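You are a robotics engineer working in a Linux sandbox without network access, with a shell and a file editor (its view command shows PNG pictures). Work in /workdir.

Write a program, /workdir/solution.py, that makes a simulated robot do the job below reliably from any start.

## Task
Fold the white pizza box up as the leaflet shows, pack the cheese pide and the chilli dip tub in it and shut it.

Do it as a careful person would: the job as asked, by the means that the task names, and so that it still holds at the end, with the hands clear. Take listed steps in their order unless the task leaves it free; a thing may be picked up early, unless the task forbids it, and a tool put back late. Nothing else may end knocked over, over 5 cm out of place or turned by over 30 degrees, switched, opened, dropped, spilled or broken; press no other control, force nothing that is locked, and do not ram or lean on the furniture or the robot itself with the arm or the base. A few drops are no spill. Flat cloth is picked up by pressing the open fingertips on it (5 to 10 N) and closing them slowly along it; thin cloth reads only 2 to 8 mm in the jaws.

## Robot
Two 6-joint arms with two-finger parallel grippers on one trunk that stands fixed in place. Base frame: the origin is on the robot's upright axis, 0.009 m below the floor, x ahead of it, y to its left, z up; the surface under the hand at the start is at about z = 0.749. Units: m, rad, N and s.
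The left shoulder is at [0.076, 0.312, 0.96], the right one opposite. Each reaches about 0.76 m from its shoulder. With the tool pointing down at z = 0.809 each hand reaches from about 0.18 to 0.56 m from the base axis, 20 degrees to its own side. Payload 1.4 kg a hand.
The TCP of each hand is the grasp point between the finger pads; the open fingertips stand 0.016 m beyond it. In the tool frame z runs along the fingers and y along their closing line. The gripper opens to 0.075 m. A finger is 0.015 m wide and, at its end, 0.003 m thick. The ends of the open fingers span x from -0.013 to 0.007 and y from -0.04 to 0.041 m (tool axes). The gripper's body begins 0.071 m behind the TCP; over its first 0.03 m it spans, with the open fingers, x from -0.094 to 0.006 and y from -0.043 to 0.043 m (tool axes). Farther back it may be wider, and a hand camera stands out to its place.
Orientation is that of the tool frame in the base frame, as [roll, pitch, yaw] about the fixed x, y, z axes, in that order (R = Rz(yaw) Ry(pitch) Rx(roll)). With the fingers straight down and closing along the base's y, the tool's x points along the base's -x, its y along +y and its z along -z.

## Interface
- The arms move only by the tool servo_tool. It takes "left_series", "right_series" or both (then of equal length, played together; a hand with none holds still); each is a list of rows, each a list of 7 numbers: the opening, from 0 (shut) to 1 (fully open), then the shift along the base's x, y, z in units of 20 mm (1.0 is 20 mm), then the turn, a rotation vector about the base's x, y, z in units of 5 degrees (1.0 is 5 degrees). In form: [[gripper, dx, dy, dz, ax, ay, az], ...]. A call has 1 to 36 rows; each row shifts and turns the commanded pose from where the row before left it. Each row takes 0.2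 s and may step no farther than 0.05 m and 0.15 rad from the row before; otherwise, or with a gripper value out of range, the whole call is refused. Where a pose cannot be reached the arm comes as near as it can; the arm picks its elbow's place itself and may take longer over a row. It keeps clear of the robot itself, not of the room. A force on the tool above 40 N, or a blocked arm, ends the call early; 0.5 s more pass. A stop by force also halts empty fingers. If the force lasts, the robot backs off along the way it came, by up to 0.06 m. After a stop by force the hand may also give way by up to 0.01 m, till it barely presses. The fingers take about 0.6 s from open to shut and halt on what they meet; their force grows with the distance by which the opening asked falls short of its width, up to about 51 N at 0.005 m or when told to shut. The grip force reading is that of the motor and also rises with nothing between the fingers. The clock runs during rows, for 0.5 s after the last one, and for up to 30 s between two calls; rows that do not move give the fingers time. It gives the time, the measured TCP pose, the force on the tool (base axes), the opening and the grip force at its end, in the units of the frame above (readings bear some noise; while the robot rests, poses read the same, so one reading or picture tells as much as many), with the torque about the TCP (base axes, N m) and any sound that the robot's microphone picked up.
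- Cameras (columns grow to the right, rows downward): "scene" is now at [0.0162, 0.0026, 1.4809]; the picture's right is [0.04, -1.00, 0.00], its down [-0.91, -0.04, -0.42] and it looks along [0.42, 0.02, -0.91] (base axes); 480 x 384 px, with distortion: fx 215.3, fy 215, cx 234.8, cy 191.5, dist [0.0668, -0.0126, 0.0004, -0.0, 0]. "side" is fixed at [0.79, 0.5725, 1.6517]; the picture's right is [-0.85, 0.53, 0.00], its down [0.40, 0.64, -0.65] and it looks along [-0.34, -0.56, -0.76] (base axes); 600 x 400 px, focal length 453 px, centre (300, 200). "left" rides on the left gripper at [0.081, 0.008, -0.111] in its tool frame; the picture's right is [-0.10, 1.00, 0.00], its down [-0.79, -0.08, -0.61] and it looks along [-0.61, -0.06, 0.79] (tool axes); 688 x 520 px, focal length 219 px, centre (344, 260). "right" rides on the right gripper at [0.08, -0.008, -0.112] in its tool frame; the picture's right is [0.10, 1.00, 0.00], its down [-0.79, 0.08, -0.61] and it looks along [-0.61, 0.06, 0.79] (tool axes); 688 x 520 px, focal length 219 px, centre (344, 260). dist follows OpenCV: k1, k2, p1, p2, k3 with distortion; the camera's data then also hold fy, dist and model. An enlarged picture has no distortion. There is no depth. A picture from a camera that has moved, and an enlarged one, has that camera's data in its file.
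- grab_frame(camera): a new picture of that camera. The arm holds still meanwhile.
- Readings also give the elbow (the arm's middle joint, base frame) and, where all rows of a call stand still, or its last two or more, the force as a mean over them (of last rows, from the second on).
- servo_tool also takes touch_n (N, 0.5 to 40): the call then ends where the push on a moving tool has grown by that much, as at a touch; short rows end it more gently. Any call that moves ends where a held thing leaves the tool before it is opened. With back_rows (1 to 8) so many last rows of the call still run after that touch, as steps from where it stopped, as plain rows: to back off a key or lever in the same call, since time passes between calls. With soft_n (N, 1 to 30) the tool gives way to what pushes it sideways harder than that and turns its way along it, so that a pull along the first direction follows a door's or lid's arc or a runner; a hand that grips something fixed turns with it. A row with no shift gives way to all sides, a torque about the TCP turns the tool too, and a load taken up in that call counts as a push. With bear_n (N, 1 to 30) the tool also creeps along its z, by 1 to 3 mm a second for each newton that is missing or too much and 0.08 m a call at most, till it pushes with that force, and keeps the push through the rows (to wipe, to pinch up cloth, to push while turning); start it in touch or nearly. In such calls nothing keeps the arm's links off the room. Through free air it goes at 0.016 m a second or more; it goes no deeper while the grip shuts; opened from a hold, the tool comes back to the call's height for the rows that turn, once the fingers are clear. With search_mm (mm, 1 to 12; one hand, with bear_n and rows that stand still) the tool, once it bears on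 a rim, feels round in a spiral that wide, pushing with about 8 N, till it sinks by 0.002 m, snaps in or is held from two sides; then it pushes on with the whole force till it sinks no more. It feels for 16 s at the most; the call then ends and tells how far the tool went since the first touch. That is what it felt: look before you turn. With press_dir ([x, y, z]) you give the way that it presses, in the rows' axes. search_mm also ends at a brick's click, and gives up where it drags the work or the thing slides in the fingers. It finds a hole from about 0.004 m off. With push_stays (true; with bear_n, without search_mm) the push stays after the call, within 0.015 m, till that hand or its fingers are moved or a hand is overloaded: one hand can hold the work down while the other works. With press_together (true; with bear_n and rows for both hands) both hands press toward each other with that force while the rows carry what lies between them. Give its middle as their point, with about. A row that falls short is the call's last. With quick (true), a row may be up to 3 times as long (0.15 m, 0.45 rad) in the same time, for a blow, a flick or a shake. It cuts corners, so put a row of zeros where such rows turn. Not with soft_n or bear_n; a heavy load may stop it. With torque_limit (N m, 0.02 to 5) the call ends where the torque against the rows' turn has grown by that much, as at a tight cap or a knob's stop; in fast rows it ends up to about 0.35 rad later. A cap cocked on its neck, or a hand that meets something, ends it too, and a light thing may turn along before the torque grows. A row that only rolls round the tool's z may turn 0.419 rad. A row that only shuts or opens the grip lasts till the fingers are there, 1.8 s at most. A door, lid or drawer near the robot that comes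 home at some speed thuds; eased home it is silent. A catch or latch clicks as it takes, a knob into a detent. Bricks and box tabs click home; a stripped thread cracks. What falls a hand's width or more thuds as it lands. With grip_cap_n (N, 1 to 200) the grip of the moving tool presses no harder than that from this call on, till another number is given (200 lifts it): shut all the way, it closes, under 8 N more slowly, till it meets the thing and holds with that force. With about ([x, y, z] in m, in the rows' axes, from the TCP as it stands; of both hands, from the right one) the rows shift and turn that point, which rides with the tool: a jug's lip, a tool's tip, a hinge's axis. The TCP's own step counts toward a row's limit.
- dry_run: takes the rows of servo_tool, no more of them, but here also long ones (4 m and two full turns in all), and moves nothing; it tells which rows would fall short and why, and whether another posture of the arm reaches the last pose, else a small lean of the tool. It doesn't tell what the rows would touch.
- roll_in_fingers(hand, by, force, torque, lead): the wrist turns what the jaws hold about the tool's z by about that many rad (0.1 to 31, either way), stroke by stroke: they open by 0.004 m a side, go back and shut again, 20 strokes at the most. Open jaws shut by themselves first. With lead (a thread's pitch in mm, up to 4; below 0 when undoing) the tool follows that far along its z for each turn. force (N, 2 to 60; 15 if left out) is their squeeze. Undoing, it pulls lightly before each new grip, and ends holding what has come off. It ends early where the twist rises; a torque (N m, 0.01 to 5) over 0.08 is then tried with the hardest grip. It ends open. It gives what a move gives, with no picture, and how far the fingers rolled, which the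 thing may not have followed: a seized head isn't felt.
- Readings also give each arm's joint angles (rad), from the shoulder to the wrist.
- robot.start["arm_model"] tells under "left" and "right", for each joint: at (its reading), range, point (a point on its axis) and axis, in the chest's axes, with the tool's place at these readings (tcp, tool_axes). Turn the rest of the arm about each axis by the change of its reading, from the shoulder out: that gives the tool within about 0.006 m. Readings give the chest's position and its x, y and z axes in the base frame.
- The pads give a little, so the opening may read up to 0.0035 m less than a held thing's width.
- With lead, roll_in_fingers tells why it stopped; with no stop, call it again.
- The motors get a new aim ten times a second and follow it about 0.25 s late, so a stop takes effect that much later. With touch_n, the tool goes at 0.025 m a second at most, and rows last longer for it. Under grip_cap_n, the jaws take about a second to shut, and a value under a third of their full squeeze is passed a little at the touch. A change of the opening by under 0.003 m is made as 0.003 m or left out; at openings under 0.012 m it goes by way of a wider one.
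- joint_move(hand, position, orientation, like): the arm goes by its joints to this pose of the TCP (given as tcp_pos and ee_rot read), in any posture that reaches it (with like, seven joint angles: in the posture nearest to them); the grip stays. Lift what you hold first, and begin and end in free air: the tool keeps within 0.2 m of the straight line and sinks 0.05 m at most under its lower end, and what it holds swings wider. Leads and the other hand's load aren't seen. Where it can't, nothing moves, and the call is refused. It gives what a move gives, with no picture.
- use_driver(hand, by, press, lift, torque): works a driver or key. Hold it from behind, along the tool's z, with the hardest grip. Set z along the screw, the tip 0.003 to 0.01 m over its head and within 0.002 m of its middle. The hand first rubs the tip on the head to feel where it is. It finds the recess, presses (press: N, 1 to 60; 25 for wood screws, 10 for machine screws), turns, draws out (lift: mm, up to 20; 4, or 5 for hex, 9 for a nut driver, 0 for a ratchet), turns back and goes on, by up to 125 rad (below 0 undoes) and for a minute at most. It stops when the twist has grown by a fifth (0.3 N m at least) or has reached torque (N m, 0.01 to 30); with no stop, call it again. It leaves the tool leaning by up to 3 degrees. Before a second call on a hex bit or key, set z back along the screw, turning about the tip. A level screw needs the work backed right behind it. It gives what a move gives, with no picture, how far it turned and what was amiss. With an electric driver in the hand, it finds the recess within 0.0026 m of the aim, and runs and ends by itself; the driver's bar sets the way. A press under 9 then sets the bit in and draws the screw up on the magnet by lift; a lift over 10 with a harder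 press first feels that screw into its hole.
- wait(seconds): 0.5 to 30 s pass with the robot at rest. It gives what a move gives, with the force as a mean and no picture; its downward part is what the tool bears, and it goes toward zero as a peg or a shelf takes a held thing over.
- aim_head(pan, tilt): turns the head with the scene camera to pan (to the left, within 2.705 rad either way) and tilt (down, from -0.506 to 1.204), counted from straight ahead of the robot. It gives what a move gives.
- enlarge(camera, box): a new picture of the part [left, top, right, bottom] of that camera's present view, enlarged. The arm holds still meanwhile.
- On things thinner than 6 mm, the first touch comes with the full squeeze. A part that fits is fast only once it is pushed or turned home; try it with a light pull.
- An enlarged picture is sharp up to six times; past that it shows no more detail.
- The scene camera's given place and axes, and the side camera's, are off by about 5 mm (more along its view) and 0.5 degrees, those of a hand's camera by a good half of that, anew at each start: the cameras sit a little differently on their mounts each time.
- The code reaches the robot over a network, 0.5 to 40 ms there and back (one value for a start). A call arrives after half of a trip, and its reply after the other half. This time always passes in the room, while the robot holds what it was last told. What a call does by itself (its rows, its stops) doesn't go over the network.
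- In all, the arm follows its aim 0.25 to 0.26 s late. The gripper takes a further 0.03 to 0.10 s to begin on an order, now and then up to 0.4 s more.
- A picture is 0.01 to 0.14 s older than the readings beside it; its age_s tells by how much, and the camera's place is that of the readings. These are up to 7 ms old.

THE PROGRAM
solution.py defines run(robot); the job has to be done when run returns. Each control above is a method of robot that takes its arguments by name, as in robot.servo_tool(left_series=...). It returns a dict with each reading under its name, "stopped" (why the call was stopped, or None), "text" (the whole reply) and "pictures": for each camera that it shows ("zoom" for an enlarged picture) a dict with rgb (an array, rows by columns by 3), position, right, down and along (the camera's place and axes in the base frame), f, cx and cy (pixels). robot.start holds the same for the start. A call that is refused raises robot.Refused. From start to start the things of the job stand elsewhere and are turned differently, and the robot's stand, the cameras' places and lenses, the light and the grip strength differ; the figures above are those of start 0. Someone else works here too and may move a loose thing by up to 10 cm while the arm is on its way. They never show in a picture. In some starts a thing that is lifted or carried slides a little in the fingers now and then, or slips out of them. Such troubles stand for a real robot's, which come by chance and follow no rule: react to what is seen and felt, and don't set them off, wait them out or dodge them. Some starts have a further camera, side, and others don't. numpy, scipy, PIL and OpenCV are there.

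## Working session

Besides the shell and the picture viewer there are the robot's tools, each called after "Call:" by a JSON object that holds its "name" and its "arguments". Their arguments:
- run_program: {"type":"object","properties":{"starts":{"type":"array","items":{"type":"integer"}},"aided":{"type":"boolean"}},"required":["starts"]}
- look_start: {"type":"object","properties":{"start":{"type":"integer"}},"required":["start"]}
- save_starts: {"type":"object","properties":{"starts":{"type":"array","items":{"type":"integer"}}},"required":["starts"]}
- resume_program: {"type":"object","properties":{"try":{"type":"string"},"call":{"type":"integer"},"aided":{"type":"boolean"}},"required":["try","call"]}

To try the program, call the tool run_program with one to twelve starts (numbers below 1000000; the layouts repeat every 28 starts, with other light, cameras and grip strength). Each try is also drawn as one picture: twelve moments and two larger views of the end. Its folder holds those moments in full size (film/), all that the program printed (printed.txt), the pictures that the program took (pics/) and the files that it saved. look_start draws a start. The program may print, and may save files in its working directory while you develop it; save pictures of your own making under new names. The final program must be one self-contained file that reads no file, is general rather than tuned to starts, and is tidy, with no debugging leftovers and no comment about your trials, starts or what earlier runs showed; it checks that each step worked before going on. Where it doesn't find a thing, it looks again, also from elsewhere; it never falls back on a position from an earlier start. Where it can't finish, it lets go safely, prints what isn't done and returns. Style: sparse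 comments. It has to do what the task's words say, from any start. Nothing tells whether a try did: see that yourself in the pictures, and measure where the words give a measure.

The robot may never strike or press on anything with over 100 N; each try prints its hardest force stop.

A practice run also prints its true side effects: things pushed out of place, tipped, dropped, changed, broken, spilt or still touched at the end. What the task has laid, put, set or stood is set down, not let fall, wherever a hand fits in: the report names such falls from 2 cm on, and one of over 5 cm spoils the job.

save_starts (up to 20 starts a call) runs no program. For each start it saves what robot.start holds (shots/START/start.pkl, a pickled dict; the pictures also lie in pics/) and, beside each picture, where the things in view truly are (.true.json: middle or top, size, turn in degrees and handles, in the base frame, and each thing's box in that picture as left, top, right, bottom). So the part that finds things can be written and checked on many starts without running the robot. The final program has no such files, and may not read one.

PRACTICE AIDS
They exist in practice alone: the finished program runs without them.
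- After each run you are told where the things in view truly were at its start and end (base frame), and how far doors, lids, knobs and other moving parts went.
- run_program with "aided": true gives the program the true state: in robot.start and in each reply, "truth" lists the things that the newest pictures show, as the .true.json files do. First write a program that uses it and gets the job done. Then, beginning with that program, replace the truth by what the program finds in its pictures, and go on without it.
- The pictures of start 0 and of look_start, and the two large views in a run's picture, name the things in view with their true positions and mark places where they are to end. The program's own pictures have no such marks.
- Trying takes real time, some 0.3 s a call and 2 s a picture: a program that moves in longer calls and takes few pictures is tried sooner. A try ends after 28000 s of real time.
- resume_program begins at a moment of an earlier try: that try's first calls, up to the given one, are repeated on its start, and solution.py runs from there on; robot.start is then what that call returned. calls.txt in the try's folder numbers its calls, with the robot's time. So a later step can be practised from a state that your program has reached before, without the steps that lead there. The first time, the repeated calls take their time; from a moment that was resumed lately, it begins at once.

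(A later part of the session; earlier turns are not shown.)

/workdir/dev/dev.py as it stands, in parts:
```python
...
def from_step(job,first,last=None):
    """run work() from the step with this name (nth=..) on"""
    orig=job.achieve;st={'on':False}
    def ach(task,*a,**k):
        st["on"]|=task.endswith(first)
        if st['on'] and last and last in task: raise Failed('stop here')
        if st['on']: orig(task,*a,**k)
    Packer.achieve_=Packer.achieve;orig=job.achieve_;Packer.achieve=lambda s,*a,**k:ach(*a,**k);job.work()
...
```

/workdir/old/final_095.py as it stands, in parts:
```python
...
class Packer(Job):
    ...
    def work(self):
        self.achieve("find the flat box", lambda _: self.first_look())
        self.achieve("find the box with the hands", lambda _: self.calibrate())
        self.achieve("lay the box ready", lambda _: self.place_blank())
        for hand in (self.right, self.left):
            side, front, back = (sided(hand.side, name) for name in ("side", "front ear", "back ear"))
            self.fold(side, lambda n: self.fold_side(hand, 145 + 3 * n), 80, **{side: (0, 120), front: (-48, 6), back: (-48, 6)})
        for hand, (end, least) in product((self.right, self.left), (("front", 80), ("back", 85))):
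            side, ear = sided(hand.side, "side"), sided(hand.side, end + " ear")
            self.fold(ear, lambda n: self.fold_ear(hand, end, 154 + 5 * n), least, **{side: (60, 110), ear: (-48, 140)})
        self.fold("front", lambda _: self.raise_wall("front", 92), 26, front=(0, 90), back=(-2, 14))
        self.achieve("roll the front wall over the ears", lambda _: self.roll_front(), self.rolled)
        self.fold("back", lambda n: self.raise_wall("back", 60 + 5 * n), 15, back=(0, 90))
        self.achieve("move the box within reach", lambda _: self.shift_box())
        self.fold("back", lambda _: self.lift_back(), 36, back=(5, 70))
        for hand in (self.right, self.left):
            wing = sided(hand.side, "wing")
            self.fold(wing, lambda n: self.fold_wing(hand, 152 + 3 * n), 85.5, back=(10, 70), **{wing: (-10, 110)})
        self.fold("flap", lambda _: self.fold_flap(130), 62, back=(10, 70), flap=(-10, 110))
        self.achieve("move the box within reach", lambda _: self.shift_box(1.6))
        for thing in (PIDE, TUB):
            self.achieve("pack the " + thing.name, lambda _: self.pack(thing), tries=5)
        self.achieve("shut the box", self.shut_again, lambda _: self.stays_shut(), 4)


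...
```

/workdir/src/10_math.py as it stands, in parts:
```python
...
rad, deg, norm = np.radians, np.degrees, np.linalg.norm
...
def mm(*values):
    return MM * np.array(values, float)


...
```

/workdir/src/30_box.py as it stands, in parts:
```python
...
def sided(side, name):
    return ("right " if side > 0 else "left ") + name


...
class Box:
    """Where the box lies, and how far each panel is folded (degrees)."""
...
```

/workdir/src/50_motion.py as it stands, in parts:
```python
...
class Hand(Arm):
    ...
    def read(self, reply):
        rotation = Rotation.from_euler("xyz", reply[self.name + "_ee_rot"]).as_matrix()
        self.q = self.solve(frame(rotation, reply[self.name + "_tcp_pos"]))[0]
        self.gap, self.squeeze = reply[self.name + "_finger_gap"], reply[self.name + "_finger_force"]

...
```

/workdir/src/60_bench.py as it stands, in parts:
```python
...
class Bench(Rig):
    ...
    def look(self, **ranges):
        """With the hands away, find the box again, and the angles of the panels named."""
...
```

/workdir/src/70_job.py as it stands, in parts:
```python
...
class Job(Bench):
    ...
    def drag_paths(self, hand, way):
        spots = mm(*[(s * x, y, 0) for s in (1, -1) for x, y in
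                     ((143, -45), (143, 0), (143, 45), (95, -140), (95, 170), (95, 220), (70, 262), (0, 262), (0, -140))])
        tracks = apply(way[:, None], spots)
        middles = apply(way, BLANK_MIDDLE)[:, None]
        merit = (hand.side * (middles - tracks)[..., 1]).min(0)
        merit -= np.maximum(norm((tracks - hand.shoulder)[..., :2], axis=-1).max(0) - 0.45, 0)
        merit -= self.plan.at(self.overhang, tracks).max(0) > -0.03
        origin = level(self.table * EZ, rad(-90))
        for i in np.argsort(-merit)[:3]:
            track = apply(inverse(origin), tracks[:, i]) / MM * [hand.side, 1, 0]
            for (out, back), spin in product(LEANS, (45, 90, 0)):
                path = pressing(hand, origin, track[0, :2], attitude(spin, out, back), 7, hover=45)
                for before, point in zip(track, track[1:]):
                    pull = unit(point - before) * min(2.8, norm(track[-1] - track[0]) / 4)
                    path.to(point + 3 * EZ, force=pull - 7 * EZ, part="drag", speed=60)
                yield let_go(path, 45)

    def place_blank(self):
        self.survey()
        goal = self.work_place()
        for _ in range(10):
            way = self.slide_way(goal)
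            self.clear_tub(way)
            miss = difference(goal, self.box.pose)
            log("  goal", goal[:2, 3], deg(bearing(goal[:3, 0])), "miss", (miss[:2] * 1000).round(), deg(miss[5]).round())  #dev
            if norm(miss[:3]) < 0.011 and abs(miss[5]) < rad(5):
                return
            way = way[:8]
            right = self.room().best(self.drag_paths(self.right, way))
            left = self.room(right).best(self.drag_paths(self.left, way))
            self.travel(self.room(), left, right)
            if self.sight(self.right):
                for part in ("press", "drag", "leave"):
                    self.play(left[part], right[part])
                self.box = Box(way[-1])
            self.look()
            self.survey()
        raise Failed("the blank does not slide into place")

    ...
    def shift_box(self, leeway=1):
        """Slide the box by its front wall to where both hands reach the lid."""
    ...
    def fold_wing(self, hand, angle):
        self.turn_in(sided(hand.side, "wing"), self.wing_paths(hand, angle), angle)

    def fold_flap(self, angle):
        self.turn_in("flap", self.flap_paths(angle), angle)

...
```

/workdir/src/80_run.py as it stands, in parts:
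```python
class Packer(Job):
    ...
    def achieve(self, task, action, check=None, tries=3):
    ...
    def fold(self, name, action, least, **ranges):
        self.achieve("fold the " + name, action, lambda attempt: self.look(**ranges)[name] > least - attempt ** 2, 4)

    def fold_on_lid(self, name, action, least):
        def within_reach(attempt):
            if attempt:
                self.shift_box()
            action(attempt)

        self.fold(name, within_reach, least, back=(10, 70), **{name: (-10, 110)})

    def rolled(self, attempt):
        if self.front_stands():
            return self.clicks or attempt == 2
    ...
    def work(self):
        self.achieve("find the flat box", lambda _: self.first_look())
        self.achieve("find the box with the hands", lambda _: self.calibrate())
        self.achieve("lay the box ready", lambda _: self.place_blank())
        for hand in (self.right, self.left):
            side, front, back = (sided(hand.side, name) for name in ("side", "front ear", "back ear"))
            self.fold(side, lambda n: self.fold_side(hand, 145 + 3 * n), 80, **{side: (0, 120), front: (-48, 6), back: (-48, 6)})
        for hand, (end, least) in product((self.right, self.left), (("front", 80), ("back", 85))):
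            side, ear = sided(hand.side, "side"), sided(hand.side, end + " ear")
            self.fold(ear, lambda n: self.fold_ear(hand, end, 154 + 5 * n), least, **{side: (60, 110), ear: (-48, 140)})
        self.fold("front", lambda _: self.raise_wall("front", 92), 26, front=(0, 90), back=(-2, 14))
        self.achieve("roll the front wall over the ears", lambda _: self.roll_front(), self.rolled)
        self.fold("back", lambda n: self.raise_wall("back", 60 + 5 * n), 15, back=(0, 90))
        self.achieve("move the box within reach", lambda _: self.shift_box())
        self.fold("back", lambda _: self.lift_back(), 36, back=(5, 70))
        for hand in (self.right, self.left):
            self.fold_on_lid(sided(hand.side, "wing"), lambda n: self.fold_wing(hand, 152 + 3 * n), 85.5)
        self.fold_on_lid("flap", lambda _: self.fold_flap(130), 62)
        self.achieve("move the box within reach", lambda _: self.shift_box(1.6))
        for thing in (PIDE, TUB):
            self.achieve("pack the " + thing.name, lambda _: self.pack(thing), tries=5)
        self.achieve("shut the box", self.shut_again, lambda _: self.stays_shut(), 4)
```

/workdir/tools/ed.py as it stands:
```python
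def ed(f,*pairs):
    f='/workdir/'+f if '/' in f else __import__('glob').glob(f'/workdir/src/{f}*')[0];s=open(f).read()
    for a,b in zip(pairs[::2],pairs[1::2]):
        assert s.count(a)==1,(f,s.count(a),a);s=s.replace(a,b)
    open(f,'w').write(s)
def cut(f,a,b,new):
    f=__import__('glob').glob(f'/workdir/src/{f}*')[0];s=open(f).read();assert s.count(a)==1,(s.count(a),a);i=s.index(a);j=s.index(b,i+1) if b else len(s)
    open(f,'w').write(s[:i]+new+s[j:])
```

View /workdir/runs/099_start3/film.png

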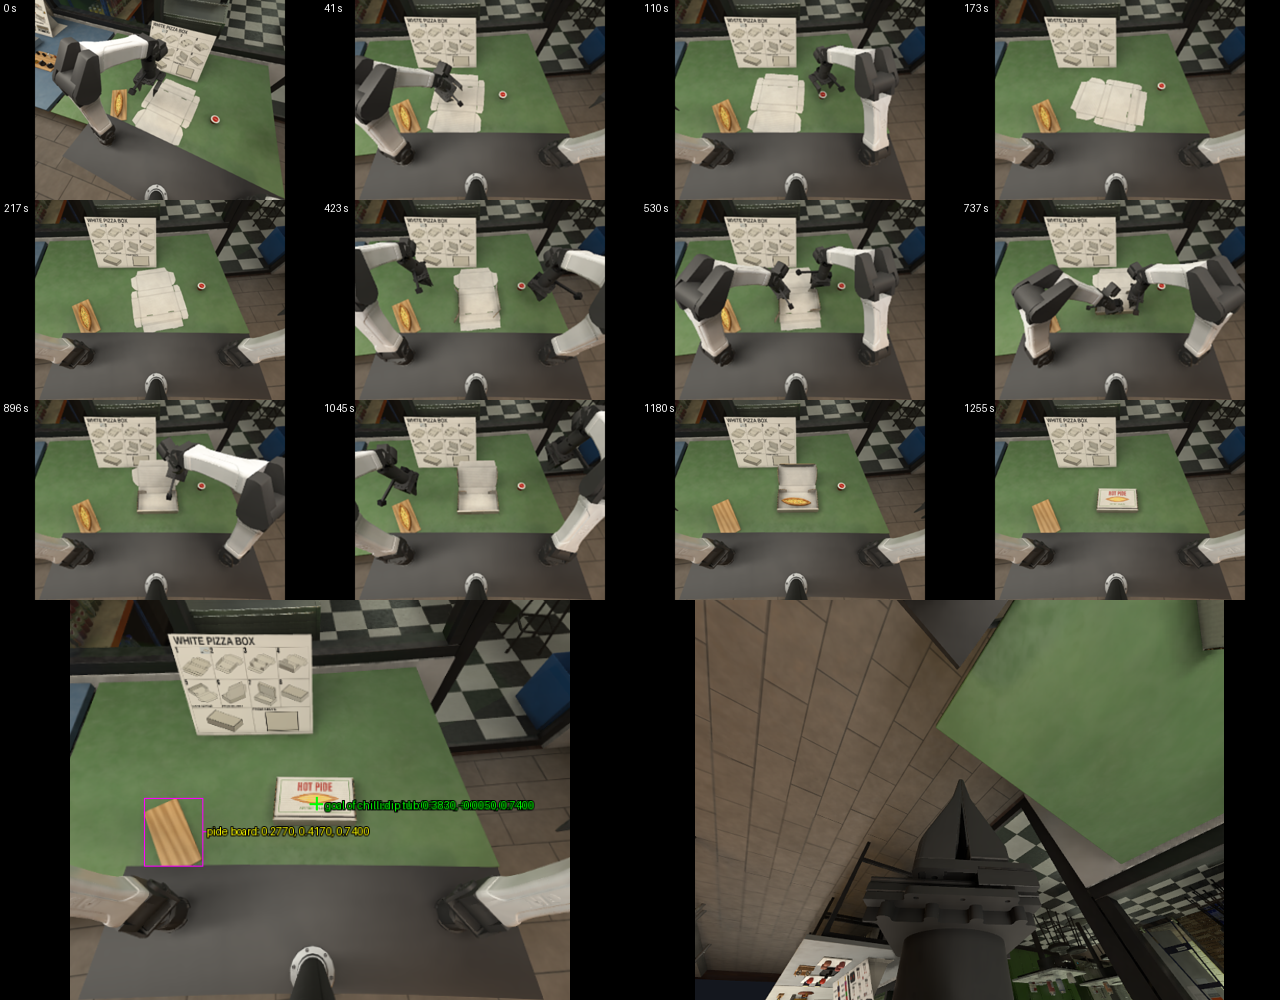

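```bash
cd /workdir && python3 - <<'E'
exec(open('tools/ed.py').read())
ed('80','''        self.achieve("fold the " + name, action, lambda attempt: self.look(**ranges)[name] > least - attempt ** 2, 4)

    def fold_on_lid(self, name, action, least):
        def within_reach(attempt):
            if attempt:
                self.shift_box()
            action(attempt)

        self.fold(name, within_reach, least, back=(10, 70), **{name: (-10, 110)})
''','''        def within_reach(attempt):
            if attempt in (1, 2) and self.box["rim"]:
                self.shift_box()
            elif attempt in (1, 2):
                self.place_blank(2.2)
            action(attempt)

        self.achieve("fold the " + name, within_reach, lambda attempt: self.look(**ranges)[name] > least - attempt ** 2, 4)
''','''            self.fold_on_lid(sided(hand.side, "wing"), lambda n: self.fold_wing(hand, 152 + 3 * n), 85.5)
        self.fold_on_lid("flap", lambda _: self.fold_flap(130), 62)
''','''            wing = sided(hand.side, "wing")
            self.fold(wing, lambda n: self.fold_wing(hand, 152 + 3 * n), 85.5, back=(10, 70), **{wing: (-10, 110)})
        self.fold("flap", lambda _: self.fold_flap(130), 62, back=(10, 70), flap=(-10, 110))
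''')
ed('70','''        spots = mm(*[(s * x, y, 0) for s in (1, -1) for x, y in
                     ((143, -45), (143, 0), (143, 45), (95, -140), (95, 170), (95, 220), (70, 262), (0, 262), (0, -140))])
''','''        spots = (143, -45), (143, 0), (143, 45), (95, -140), (95, 170), (95, 220), (70, 262), (0, 262), (0, -140)
        if self.box["right side"] > 10:
            spots = (60, -15), (60, 20), (95, 170)
        spots = mm(*[(s * x, y, 0) for s in (1, -1) for x, y in spots])
''','''    def place_blank(self):''','''    def place_blank(self, leeway=1):''',
'''< 0.011 and abs(miss[5]) < rad(5):''','''< 0.011 * leeway and abs(miss[5]) < rad(5) * leeway:''',
'''            way = way[:8]
''','''            way = way[:3] if self.box["right side"] > 10 else way[:8]
''','''self.box = Box(way[-1])''','''self.box = Box(way[-1], self.box.angles)''')
E
sed -n '/^class Box/,/^$/p' src/30_box.py; grep -n "def folded" -A4 src/30_box.py;  grep -n "def __init__" -A12 src/30_box.py; sed -n '/^def find_box/,/^def /p' src/40_vision.py
tools/build <<'E'
FROM='099_start13/cp278'
def script(job,resumed):
    job.look(front=(0,90),back=(-2,14))
    from_step(job,'fold the front')
E
```

```text
class Box:
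    """Where the box lies, and how far each panel is folded (degrees)."""

96:    def folded(self, angles):
97-        return Box(self.pose, {**self.angles, **angles})
98-
99-    def seen_from(self, side):
100-        """The box in its own frame, mirrored so that this side is the right one."""
83:    def __init__(self, pose, angles=None):
84-        self.pose = pose
85-        self.angles = {**dict.fromkeys(NAMES, 0.0), **(angles or {})}
86-        frames = {None: pose}
87-        for name, p in PANELS.items():
88-            R = turn(p.axis * rad(self.angles[name]))
89-            frames[name] = frames[p.parent] @ frame(R, p.pivot - R @ p.pivot)
90-        self.frames = np.array([frames[name] for name in NAMES])
91-        self.centre, self.yaw = pose[:3, 3], bearing(pose[:3, 0])
92-
93-    def __getitem__(self, name):
94-        return self.angles[name]
95-
def find_box(view, box, ranges):
    """The box near where it was, and the angles of the panels for which ranges are given."""
    spread, fits = [0.01, 0.01, 0, 0, 0, 0.05], []
    guess = best_move(view, box, slides(box, 0.028, 15), 0.004, [name for name, (a, b) in ranges.items() if b - a > 20])
    for offset in (0, -7, 7, -14, 14):
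        box = Box(guess.pose @ level(mm(0, offset, 0), 0.0), guess.angles)
        box = fit_box(view, box, spread, reaches=(5, 3, 2), skip=ranges).box
        for name, span in ranges.items():
            box = find_angle(view, box, name, *span)
        fits.append(fit_box(view, box, spread, ranges, (3, 2, 2)))
        if fits[-1].share > 0.85:
            break
    return max(fits, key=lambda fit: fit.share)


def find_lid(view, box):
```

Call:
{"name": "resume_program", "arguments": {"try": "099_start13", "call": 291, "aided": true}}

```text
start 13: the program ran to its end; ended at 1171 s after 237 calls; force stops 0; side effects: none; picture: runs/100_start13/film.png
truly, at the start (base frame, m): white pizza box middle [0.422, 0.026, 0.735], turned -95.0 degrees; cheese pide middle [0.441, 0.345, 0.751], turned 36.0 degrees; white pizza box inside top [0.423, 0.026, 0.737], turned -95.0 degrees; chilli dip tub middle [0.448, -0.213, 0.75], turned -39.0 degrees; white pizza box right front ear middle [0.312, -0.109, 0.735], turned to -0.0 degrees (shut 90.0, open 0.0); white pizza box left front ear middle [0.338, 0.178, 0.735], turned to -0.0 degrees (shut 90.0, open 0.0); white pizza box left side middle [0.435, 0.17, 0.735], turned to 0.0 degrees (shut 90.0, open 0.0); white pizza box right side middle [0.408, -0.118, 0.735], turned to 0.0 degrees (shut 90.0, open 0.0); white pizza box front wall middle [0.328, 0.035, 0.735], turned to -0.0 degrees (shut 90.0, open 0.0); white pizza box wall top middle [0.302, 0.037, 0.735], turned to -0.0 degrees (shut 90.0, open 0.0); white pizza box inner wall middle [0.277, 0.039, 0.735], turned to -0.0 degrees (shut 90.0, open 0.0); white pizza box left back ear middle [0.528, 0.161, 0.735], turned to 0.0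 degrees (shut 90.0, open 0.0); white pizza box right back ear middle [0.502, -0.126, 0.735], turned to 0.0 degrees (shut 90.0, open 0.0); pide board middle [0.441, 0.345, 0.737], turned -52.0 degrees; white pizza box back wall middle [0.515, 0.018, 0.735], turned to -0.0 degrees (shut 90.0, open 0.0); white pizza box left lid wing middle [0.619, 0.143, 0.735], turned to 0.0 degrees (shut 90.0, open 0.0)
truly, at the end (base frame, m): white pizza box middle [0.379, -0.006, 0.735], turned -93.0 degrees; cheese pide middle [0.375, 0.005, 0.748], turned -99.0 degrees; white pizza box inside top [0.381, -0.006, 0.737], turned -93.0 degrees; chilli dip tub middle [0.408, -0.077, 0.753], turned -40.0 degrees; pide board middle [0.441, 0.345, 0.737], turned -52.0 degrees
truly, parts that move: white pizza box right front ear turns from 90 (shut) to 0 (open) degrees: -0 at the start, -72.7 to 157.9 on the way, 89.6 at the end; white pizza box left front ear turns from 90 (shut) to 0 (open) degrees: -0 at the start, -35.8 to 152.6 on the way, 89.6 at the end; white pizza box left side turns from 90 (shut) to 0 (open) degrees: 0 at the start, 0 to 148.5 on the way, 89.8 at the end; white pizza box right side turns from 90 (shut) to 0 (open) degrees: 0 at the start, 0 to 158.8 on the way, 89.7 at the end; white pizza box front wall turns from 90 (shut) to 0 (open) degrees: -0 at the start, -0 to 91.5 on the way, 89.3 at the end; white pizza box wall top turns from 90 (shut) to 0 (open) degrees: -0 at the start, -0 to 97.5 on the way, 88.7 at the end; white pizza box inner wall turns from 90 (shut) to 0 (open) degrees: -0 at the start, -0 to 108.8 on the way, 90.4 at the end; white pizza box left back ear turns from 90 (shut) to 0 (open) degrees: 0 at the start, -35.7 to 150.2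 on the way, 88.9 at the end
Trouble (fold the front): no way for the hand within reach
```

```bash
cd /workdir && grep -v why runs/100_start13/log.txt | sed 's/  */ /g;s/?//g' | cut -c1-150 | sed '/CP/q'; tail -n 4 runs/100_start13/log.txt | cut -c1-150; tools/seg 099_13 'CP.*lay the box' 'CP.*right front ear' | head -70
```

```text
resume /workdir/runs/099_start13/cp278_600.pkl
 look 281 420/445 [443. -3.] -94 [-5. 5.] RS=89 RF=95 RB=91 LS=83 LF=91 LB=88
ERROR Failed('no way for the hand within reach') [('<lambda>', 1854), ('raise_wall', 1490), ('best', 766)]
 look 284 423/445 [443. -3.] -94 [-5. 5.] RS=89 RF=95 RB=91 LS=83 LF=91 LB=88
AGAIN fold the front
 found tub [ 450. -290.] 0 [-2. 6.] -39.0 0
 goal [0.38 0. ] -89.99999999999999 miss [-63. 3.] 4.0
 plan right 14 #49
 plan left 6 #138
 sight right 256 258 2.4
 l.press (81 626 9) e(2 7 6) F(-1 0 -8) r.press (61 460 5) e(-3 1 2) F(0 0 -7) front=6 RS=90 box+[55 -3 0 -1 0]
 l.drag (86 591 10) e(1 15 7) F(1 -4 -7) r.drag (57 428 6) e(-6 8 3) F(0 -3 -7) box+[-29 3 0 1 0]
 l.leave (90 577 39) e(4 0 -6) F(0 0 0) r.leave (65 422 42) e(2 2 -3) F(0 0 2) 
 look 294 419/446 [414. -1.] -93 [-4. 5.] front=7/6 RS=89/90 RF=95/92 RB=91/91 LS=83/84 LF=91/89 LB=88/89
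 found tub [ 450. -290.] 0 [-2. 6.] -39.0 0
 goal [0.38 0. ] -89.99999999999999 miss [-34. 1.] 3.0
 plan right 14 #0
 plan left 9 #23
 sight right 266 274 0.9
 l.press (61 406 6) e(2 4 3) F(-1 0 -9) r.press (59 433 5) e(-3 2 2) F(0 0 -8) 
 l.drag (61 399 7) e(1 12 4) F(-1 -3 -10) r.drag (58 425 6) e(-4 7 3) F(0 -3 -7) box+[-7 -1 0 0 0]
 l.leave (60 387 42) e(0 0 -3) F(0 0 0) r.leave (61 419 43) e(0 0 -2) F(0 0 0) 
 look 304 415/446 [407. -2.] -93 [-5. 5.] front=7/6 RS=89/90 RF=95/92 RB=91/91 LS=83/84 LF=91/89 LB=88/89
 found tub [ 450. -290.] 0 [-2. 6.] -39.0 0
 goal [0.38 0. ] -89.99999999999999 miss [-27. 2.] 3.0
 plan right 14 #0
 plan left 9 #23
 sight right 285 282 1.2
 l.press (57 400 6) e(-1 5 3) F(-1 0 -8) r.press (60 425 5) e(-3 1 2) F(0 0 -8) 
 l.drag (58 396 7) e(-1 13 4) F(-1 -3 -9) r.drag (59 421 6) e(-3 7 3) F(0 -3 -8) box+[-4 0 0 0 0]
 l.leave (59 383 41) e(0 0 -4) F(1 0 1) r.leave (64 417 40) e(2 2 -5) F(-1 0 1) 
 look 314 421/445 [403. -2.] -93 [-5. 5.] front=7/6 RS=89/90 RF=95/92 RB=91/91 LS=83/84 LF=91/89 LB=88/89
 found tub [ 450. -290.] 0 [-2. 6.] -39.0 0
 goal [0.38 0. ] -89.99999999999999 miss [-23. 2.] 3.0
 plan right 4 #7
 sight right 242 237 3.2
 r.down (120 18 24) e(-2 2 4) F(0 0 -1) 
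 r.grip (121 17 20) e(0 1 0) F(0 0 0) g2 
 r.fold (121 45 95) e(-1 3 7) F(0 0 -8) g2 front=70 box+[47 -7 67 2 70]
 r.ease (121 20 19) e(0 4 -1) F(0 0 0) g3 front=38 box+[-45 7 -66 -1 -70]
 r.leave (124 13 65) e(2 -3 -5) F(0 0 2) 
 look 327 414/445 [405. -2.] -93 [-5. 4.] front=37/38 RS=89/89 RF=95/92 RB=91/91 LS=83/84 LF=91/89 LB=88/89
== CP 327 fold the front t 720 real 625
     r.leave (64 -39 104) e(-1 -1 -2) F(1 0 1) 
   shut? 1.0
    dark 5
== CP 515 shut the box t 1171 real 1145
== CP 99 lay the box ready t 160 real 126
 plan right 9 #0
 plan left 8 #410
 plan left 14 #0
 sight right 347 350 0.8
 r.under (151 -12 8) e(-3 -2 1) F(0 1 1) LS=3 box+[0 0 7 0 3]
 l.press (57 -27 9) e(-3 3 6) F(0 0 -26) RS=17 box+[ 0 0 -7 0 -3]
 r.fold (94 -17 21) e(-1 -7 -1) F(-12 1 -14) RS=152 RF=-46 RB=-46
 r.ease (134 -9 32) e(0 1 -1) F(0 0 0) RS=95 RF=-41 RB=-41
 look 142 492/509 [385. 4.] -90 [-4. 5.] RS=94/95
== CP 142 fold the right side t 236 real 215
 plan left 10 #0
 plan right 9 #420
 plan right 11 #0
 sight left 358 360 1.1
 l.under (152 -11 9) e(-2 -1 2) F(0 0 0) LS=1 box+[ 5 -2 7 0 3]
 r.press (58 -30 8) e(-2 0 5) F(-1 0 -28) LS=18 box+[ 0 0 -7 0 -3]
 l.fold (95 -20 23) e(0 -10 1) F(-10 1 -12) LS=147 LF=-28 LB=-28
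 l.ease (134 -10 31) e(1 0 -2) F(0 0 1) LS=88 LF=-17 LB=-17
 look 181 458/477 [389. 1.] -91 [-4. 4.] RS=94/95 LS=87/88
== CP 181 fold the left side t 309 real 295
 plan right 13 #0
 plan left 9 #30
 ear path 0 30
 sight right 301 299 1.8
 r.fold (75 -79 24) e(-1 0 1) F(0 1 -1) g2 RS=92 RF=76
 r.ease (86 -98 24) e(0 1 0) F(0 0 0) RF=43
 look 193 461/486 [389. 1.] -91 [-4. 5.] RS=91/92 RF=44/43 LS=87/88
AGAIN fold the right front ear
 plan right 17 #0
 plan left 9 #300
 ear path 0 300
 sight right 223 222 1.9
 r.fold (106 -29 26) e(-1 3 1) F(-1 0 -1) g2 RF=158
 r.ease (83 -63 24) e(0 0 -2) F(0 0 1) RF=93
 look 206 452/474 [389. 1.] -91 [-4. 5.] RS=91/92 RF=95/93 LS=87/88
== CP 206 fold the right front ear t 388 real 381
```

```bash
cd /workdir && python3 - <<'E'
exec(open('tools/ed.py').read())
ed('70','''            way = way[:3] if self.box["right side"] > 10 else way[:8]
''','''            way = way[:3] if self.box["right side"] > 10 and norm(miss[:3]) > 0.045 else way[:8]
''')
E
tools/build <<'E'
FROM='099_start13/cp278'
def script(job,resumed):
    job.look(front=(0,90),back=(-2,14))
    from_step(job,'fold the front','roll')
E
```

```text
(no output)
```

Call:
{"name": "resume_program", "arguments": {"try": "099_start13", "call": 291, "aided": true}}

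```text
start 13: the program ran to its end; ended at 706 s after 39 calls; force stops 0; side effects: none; picture: runs/101_start13/film.png
truly, at the start (base frame, m): white pizza box middle [0.422, 0.026, 0.735], turned -95.0 degrees; cheese pide middle [0.441, 0.345, 0.751], turned 36.0 degrees; white pizza box inside top [0.423, 0.026, 0.737], turned -95.0 degrees; chilli dip tub middle [0.448, -0.213, 0.75], turned -39.0 degrees; white pizza box right front ear middle [0.312, -0.109, 0.735], turned to -0.0 degrees (shut 90.0, open 0.0); white pizza box left front ear middle [0.338, 0.178, 0.735], turned to -0.0 degrees (shut 90.0, open 0.0); white pizza box left side middle [0.435, 0.17, 0.735], turned to 0.0 degrees (shut 90.0, open 0.0); white pizza box right side middle [0.408, -0.118, 0.735], turned to 0.0 degrees (shut 90.0, open 0.0); white pizza box front wall middle [0.328, 0.035, 0.735], turned to -0.0 degrees (shut 90.0, open 0.0); white pizza box wall top middle [0.302, 0.037, 0.735], turned to -0.0 degrees (shut 90.0, open 0.0); white pizza box inner wall middle [0.277, 0.039, 0.735], turned to -0.0 degrees (shut 90.0, open 0.0); white pizza box left back ear middle [0.528, 0.161, 0.735], turned to 0.0 degrees (shut 90.0, open 0.0); white pizza box right back ear middle [0.502, -0.126, 0.735], turned to 0.0 degrees (shut 90.0, open 0.0); pide board middle [0.441, 0.345, 0.737], turned -52.0 degrees; white pizza box back wall middle [0.515, 0.018, 0.735], turned to -0.0 degrees (shut 90.0, open 0.0); white pizza box left lid wing middle [0.619, 0.143, 0.735], turned to 0.0 degrees (shut 90.0, open 0.0)
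truly, at the end (base frame, m): white pizza box middle [0.395, -0.002, 0.735], turned -92.0 degrees; cheese pide middle [0.441, 0.345, 0.751], turned 36.0 degrees; white pizza box inside top [0.397, -0.002, 0.737], turned -92.0 degrees; chilli dip tub middle [0.452, -0.296, 0.75], turned -39.0 degrees; pide board middle [0.441, 0.345, 0.737], turned -52.0 degrees
truly, parts that move: white pizza box right front ear turns from 90 (shut) to 0 (open) degrees: -0 at the start, -0 to 92.3 on the way, 91.8 at the end; white pizza box left front ear turns from 90 (shut) to 0 (open) degrees: -0 at the start, -0 to 89.1 on the way, 88.6 at the end; white pizza box left side turns from 90 (shut) to 0 (open) degrees: 0 at the start, 0 to 83.8 on the way, 83.8 at the end; white pizza box right side turns from 90 (shut) to 0 (open) degrees: 0 at the start, 0 to 91.5 on the way, 88.9 at the end; white pizza box front wall turns from 90 (shut) to 0 (open) degrees: -0 at the start, -0 to 71.8 on the way, 38.6 at the end; white pizza box wall top turns from 90 (shut) to 0 (open) degrees: -0 at the start, -0 to 1.4 on the way, 1.2 at the end; white pizza box inner wall turns from 90 (shut) to 0 (open) degrees: -0 at the start, -0 to 0.9 on the way, 0.9 at the end; white pizza box left back ear turns from 90 (shut) to 0 (open) degrees: 0 at the start, 0 to 89 on the way, 88.8 at the end
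Trouble (fold the front): no way for the hand within reach
```

```bash
cd /workdir && grep -v why runs/101_start13/log.txt | sed 's/  */ /g;s/?//g' | cut -c1-130 | sed '/CP/q' | tail -n 20; tools/final; awk 'length>130' solution.py; grep -c '#dev' solution.py; wc -l solution.py; python3 -m pyflakes solution.py 2>&1 | head; cp solution.py old/final_102.py; cp -r src old/src_102
```

```text
 found tub [ 450. -290.] 0 [-2. 6.] -39.0 0
 goal [0.38 0. ] -89.99999999999999 miss [-33. 1.] 3.0
 plan right 14 #0
 plan left 10 #116
 sight right 293 300 1.2
 l.press (84 590 7) e(0 2 4) F(0 0 -8) r.press (59 432 5) e(-3 3 2) F(0 0 -8) 
 l.drag (94 560 9) e(-1 10 6) F(1 -4 -7) r.drag (54 407 6) e(-6 7 3) F(0 -3 -8) box+[-23 4 0 2 0]
 l.leave (97 552 40) e(2 2 -5) F(0 0 1) r.leave (60 401 42) e(0 1 -3) F(0 0 1) 
 look 304 413/446 [389. 2.] -91 [-4. 5.] front=7/6 RS=89/90 RF=95/92 RB=91/91 LS=83/84 LF=91/89 LB=88/89
 found tub [ 450. -290.] 0 [-2. 6.] -39.0 0
 goal [0.38 0. ] -89.99999999999999 miss [-9. -2.] 1.0
 plan right 4 #7
 sight right 277 275 2.5
 r.down (120 17 24) e(-1 1 4) F(0 0 -1) 
 r.grip (122 16 21) e(0 0 1) F(0 0 0) g2 
 r.fold (121 45 94) e(-1 3 6) F(0 -1 -7) g2 front=72 box+[49 -6 68 2 72]
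 r.ease (121 20 24) e(-1 4 4) F(0 -1 -2) g3 front=39 box+[-48 6 -65 -2 -71]
 r.leave (123 16 66) e(1 0 -4) F(0 0 1) box+[ 0 0 -3 0 -1]
 look 317 404/446 [391. 3.] -91 [-4. 5.] front=38/39 RS=89/89 RF=95/92 RB=91/91 LS=83/84 LF=91/89 LB=88/89
== CP 317 fold the front t 706 real 83
0
1853 solution.py
python3.13: No module named pyflakes
```

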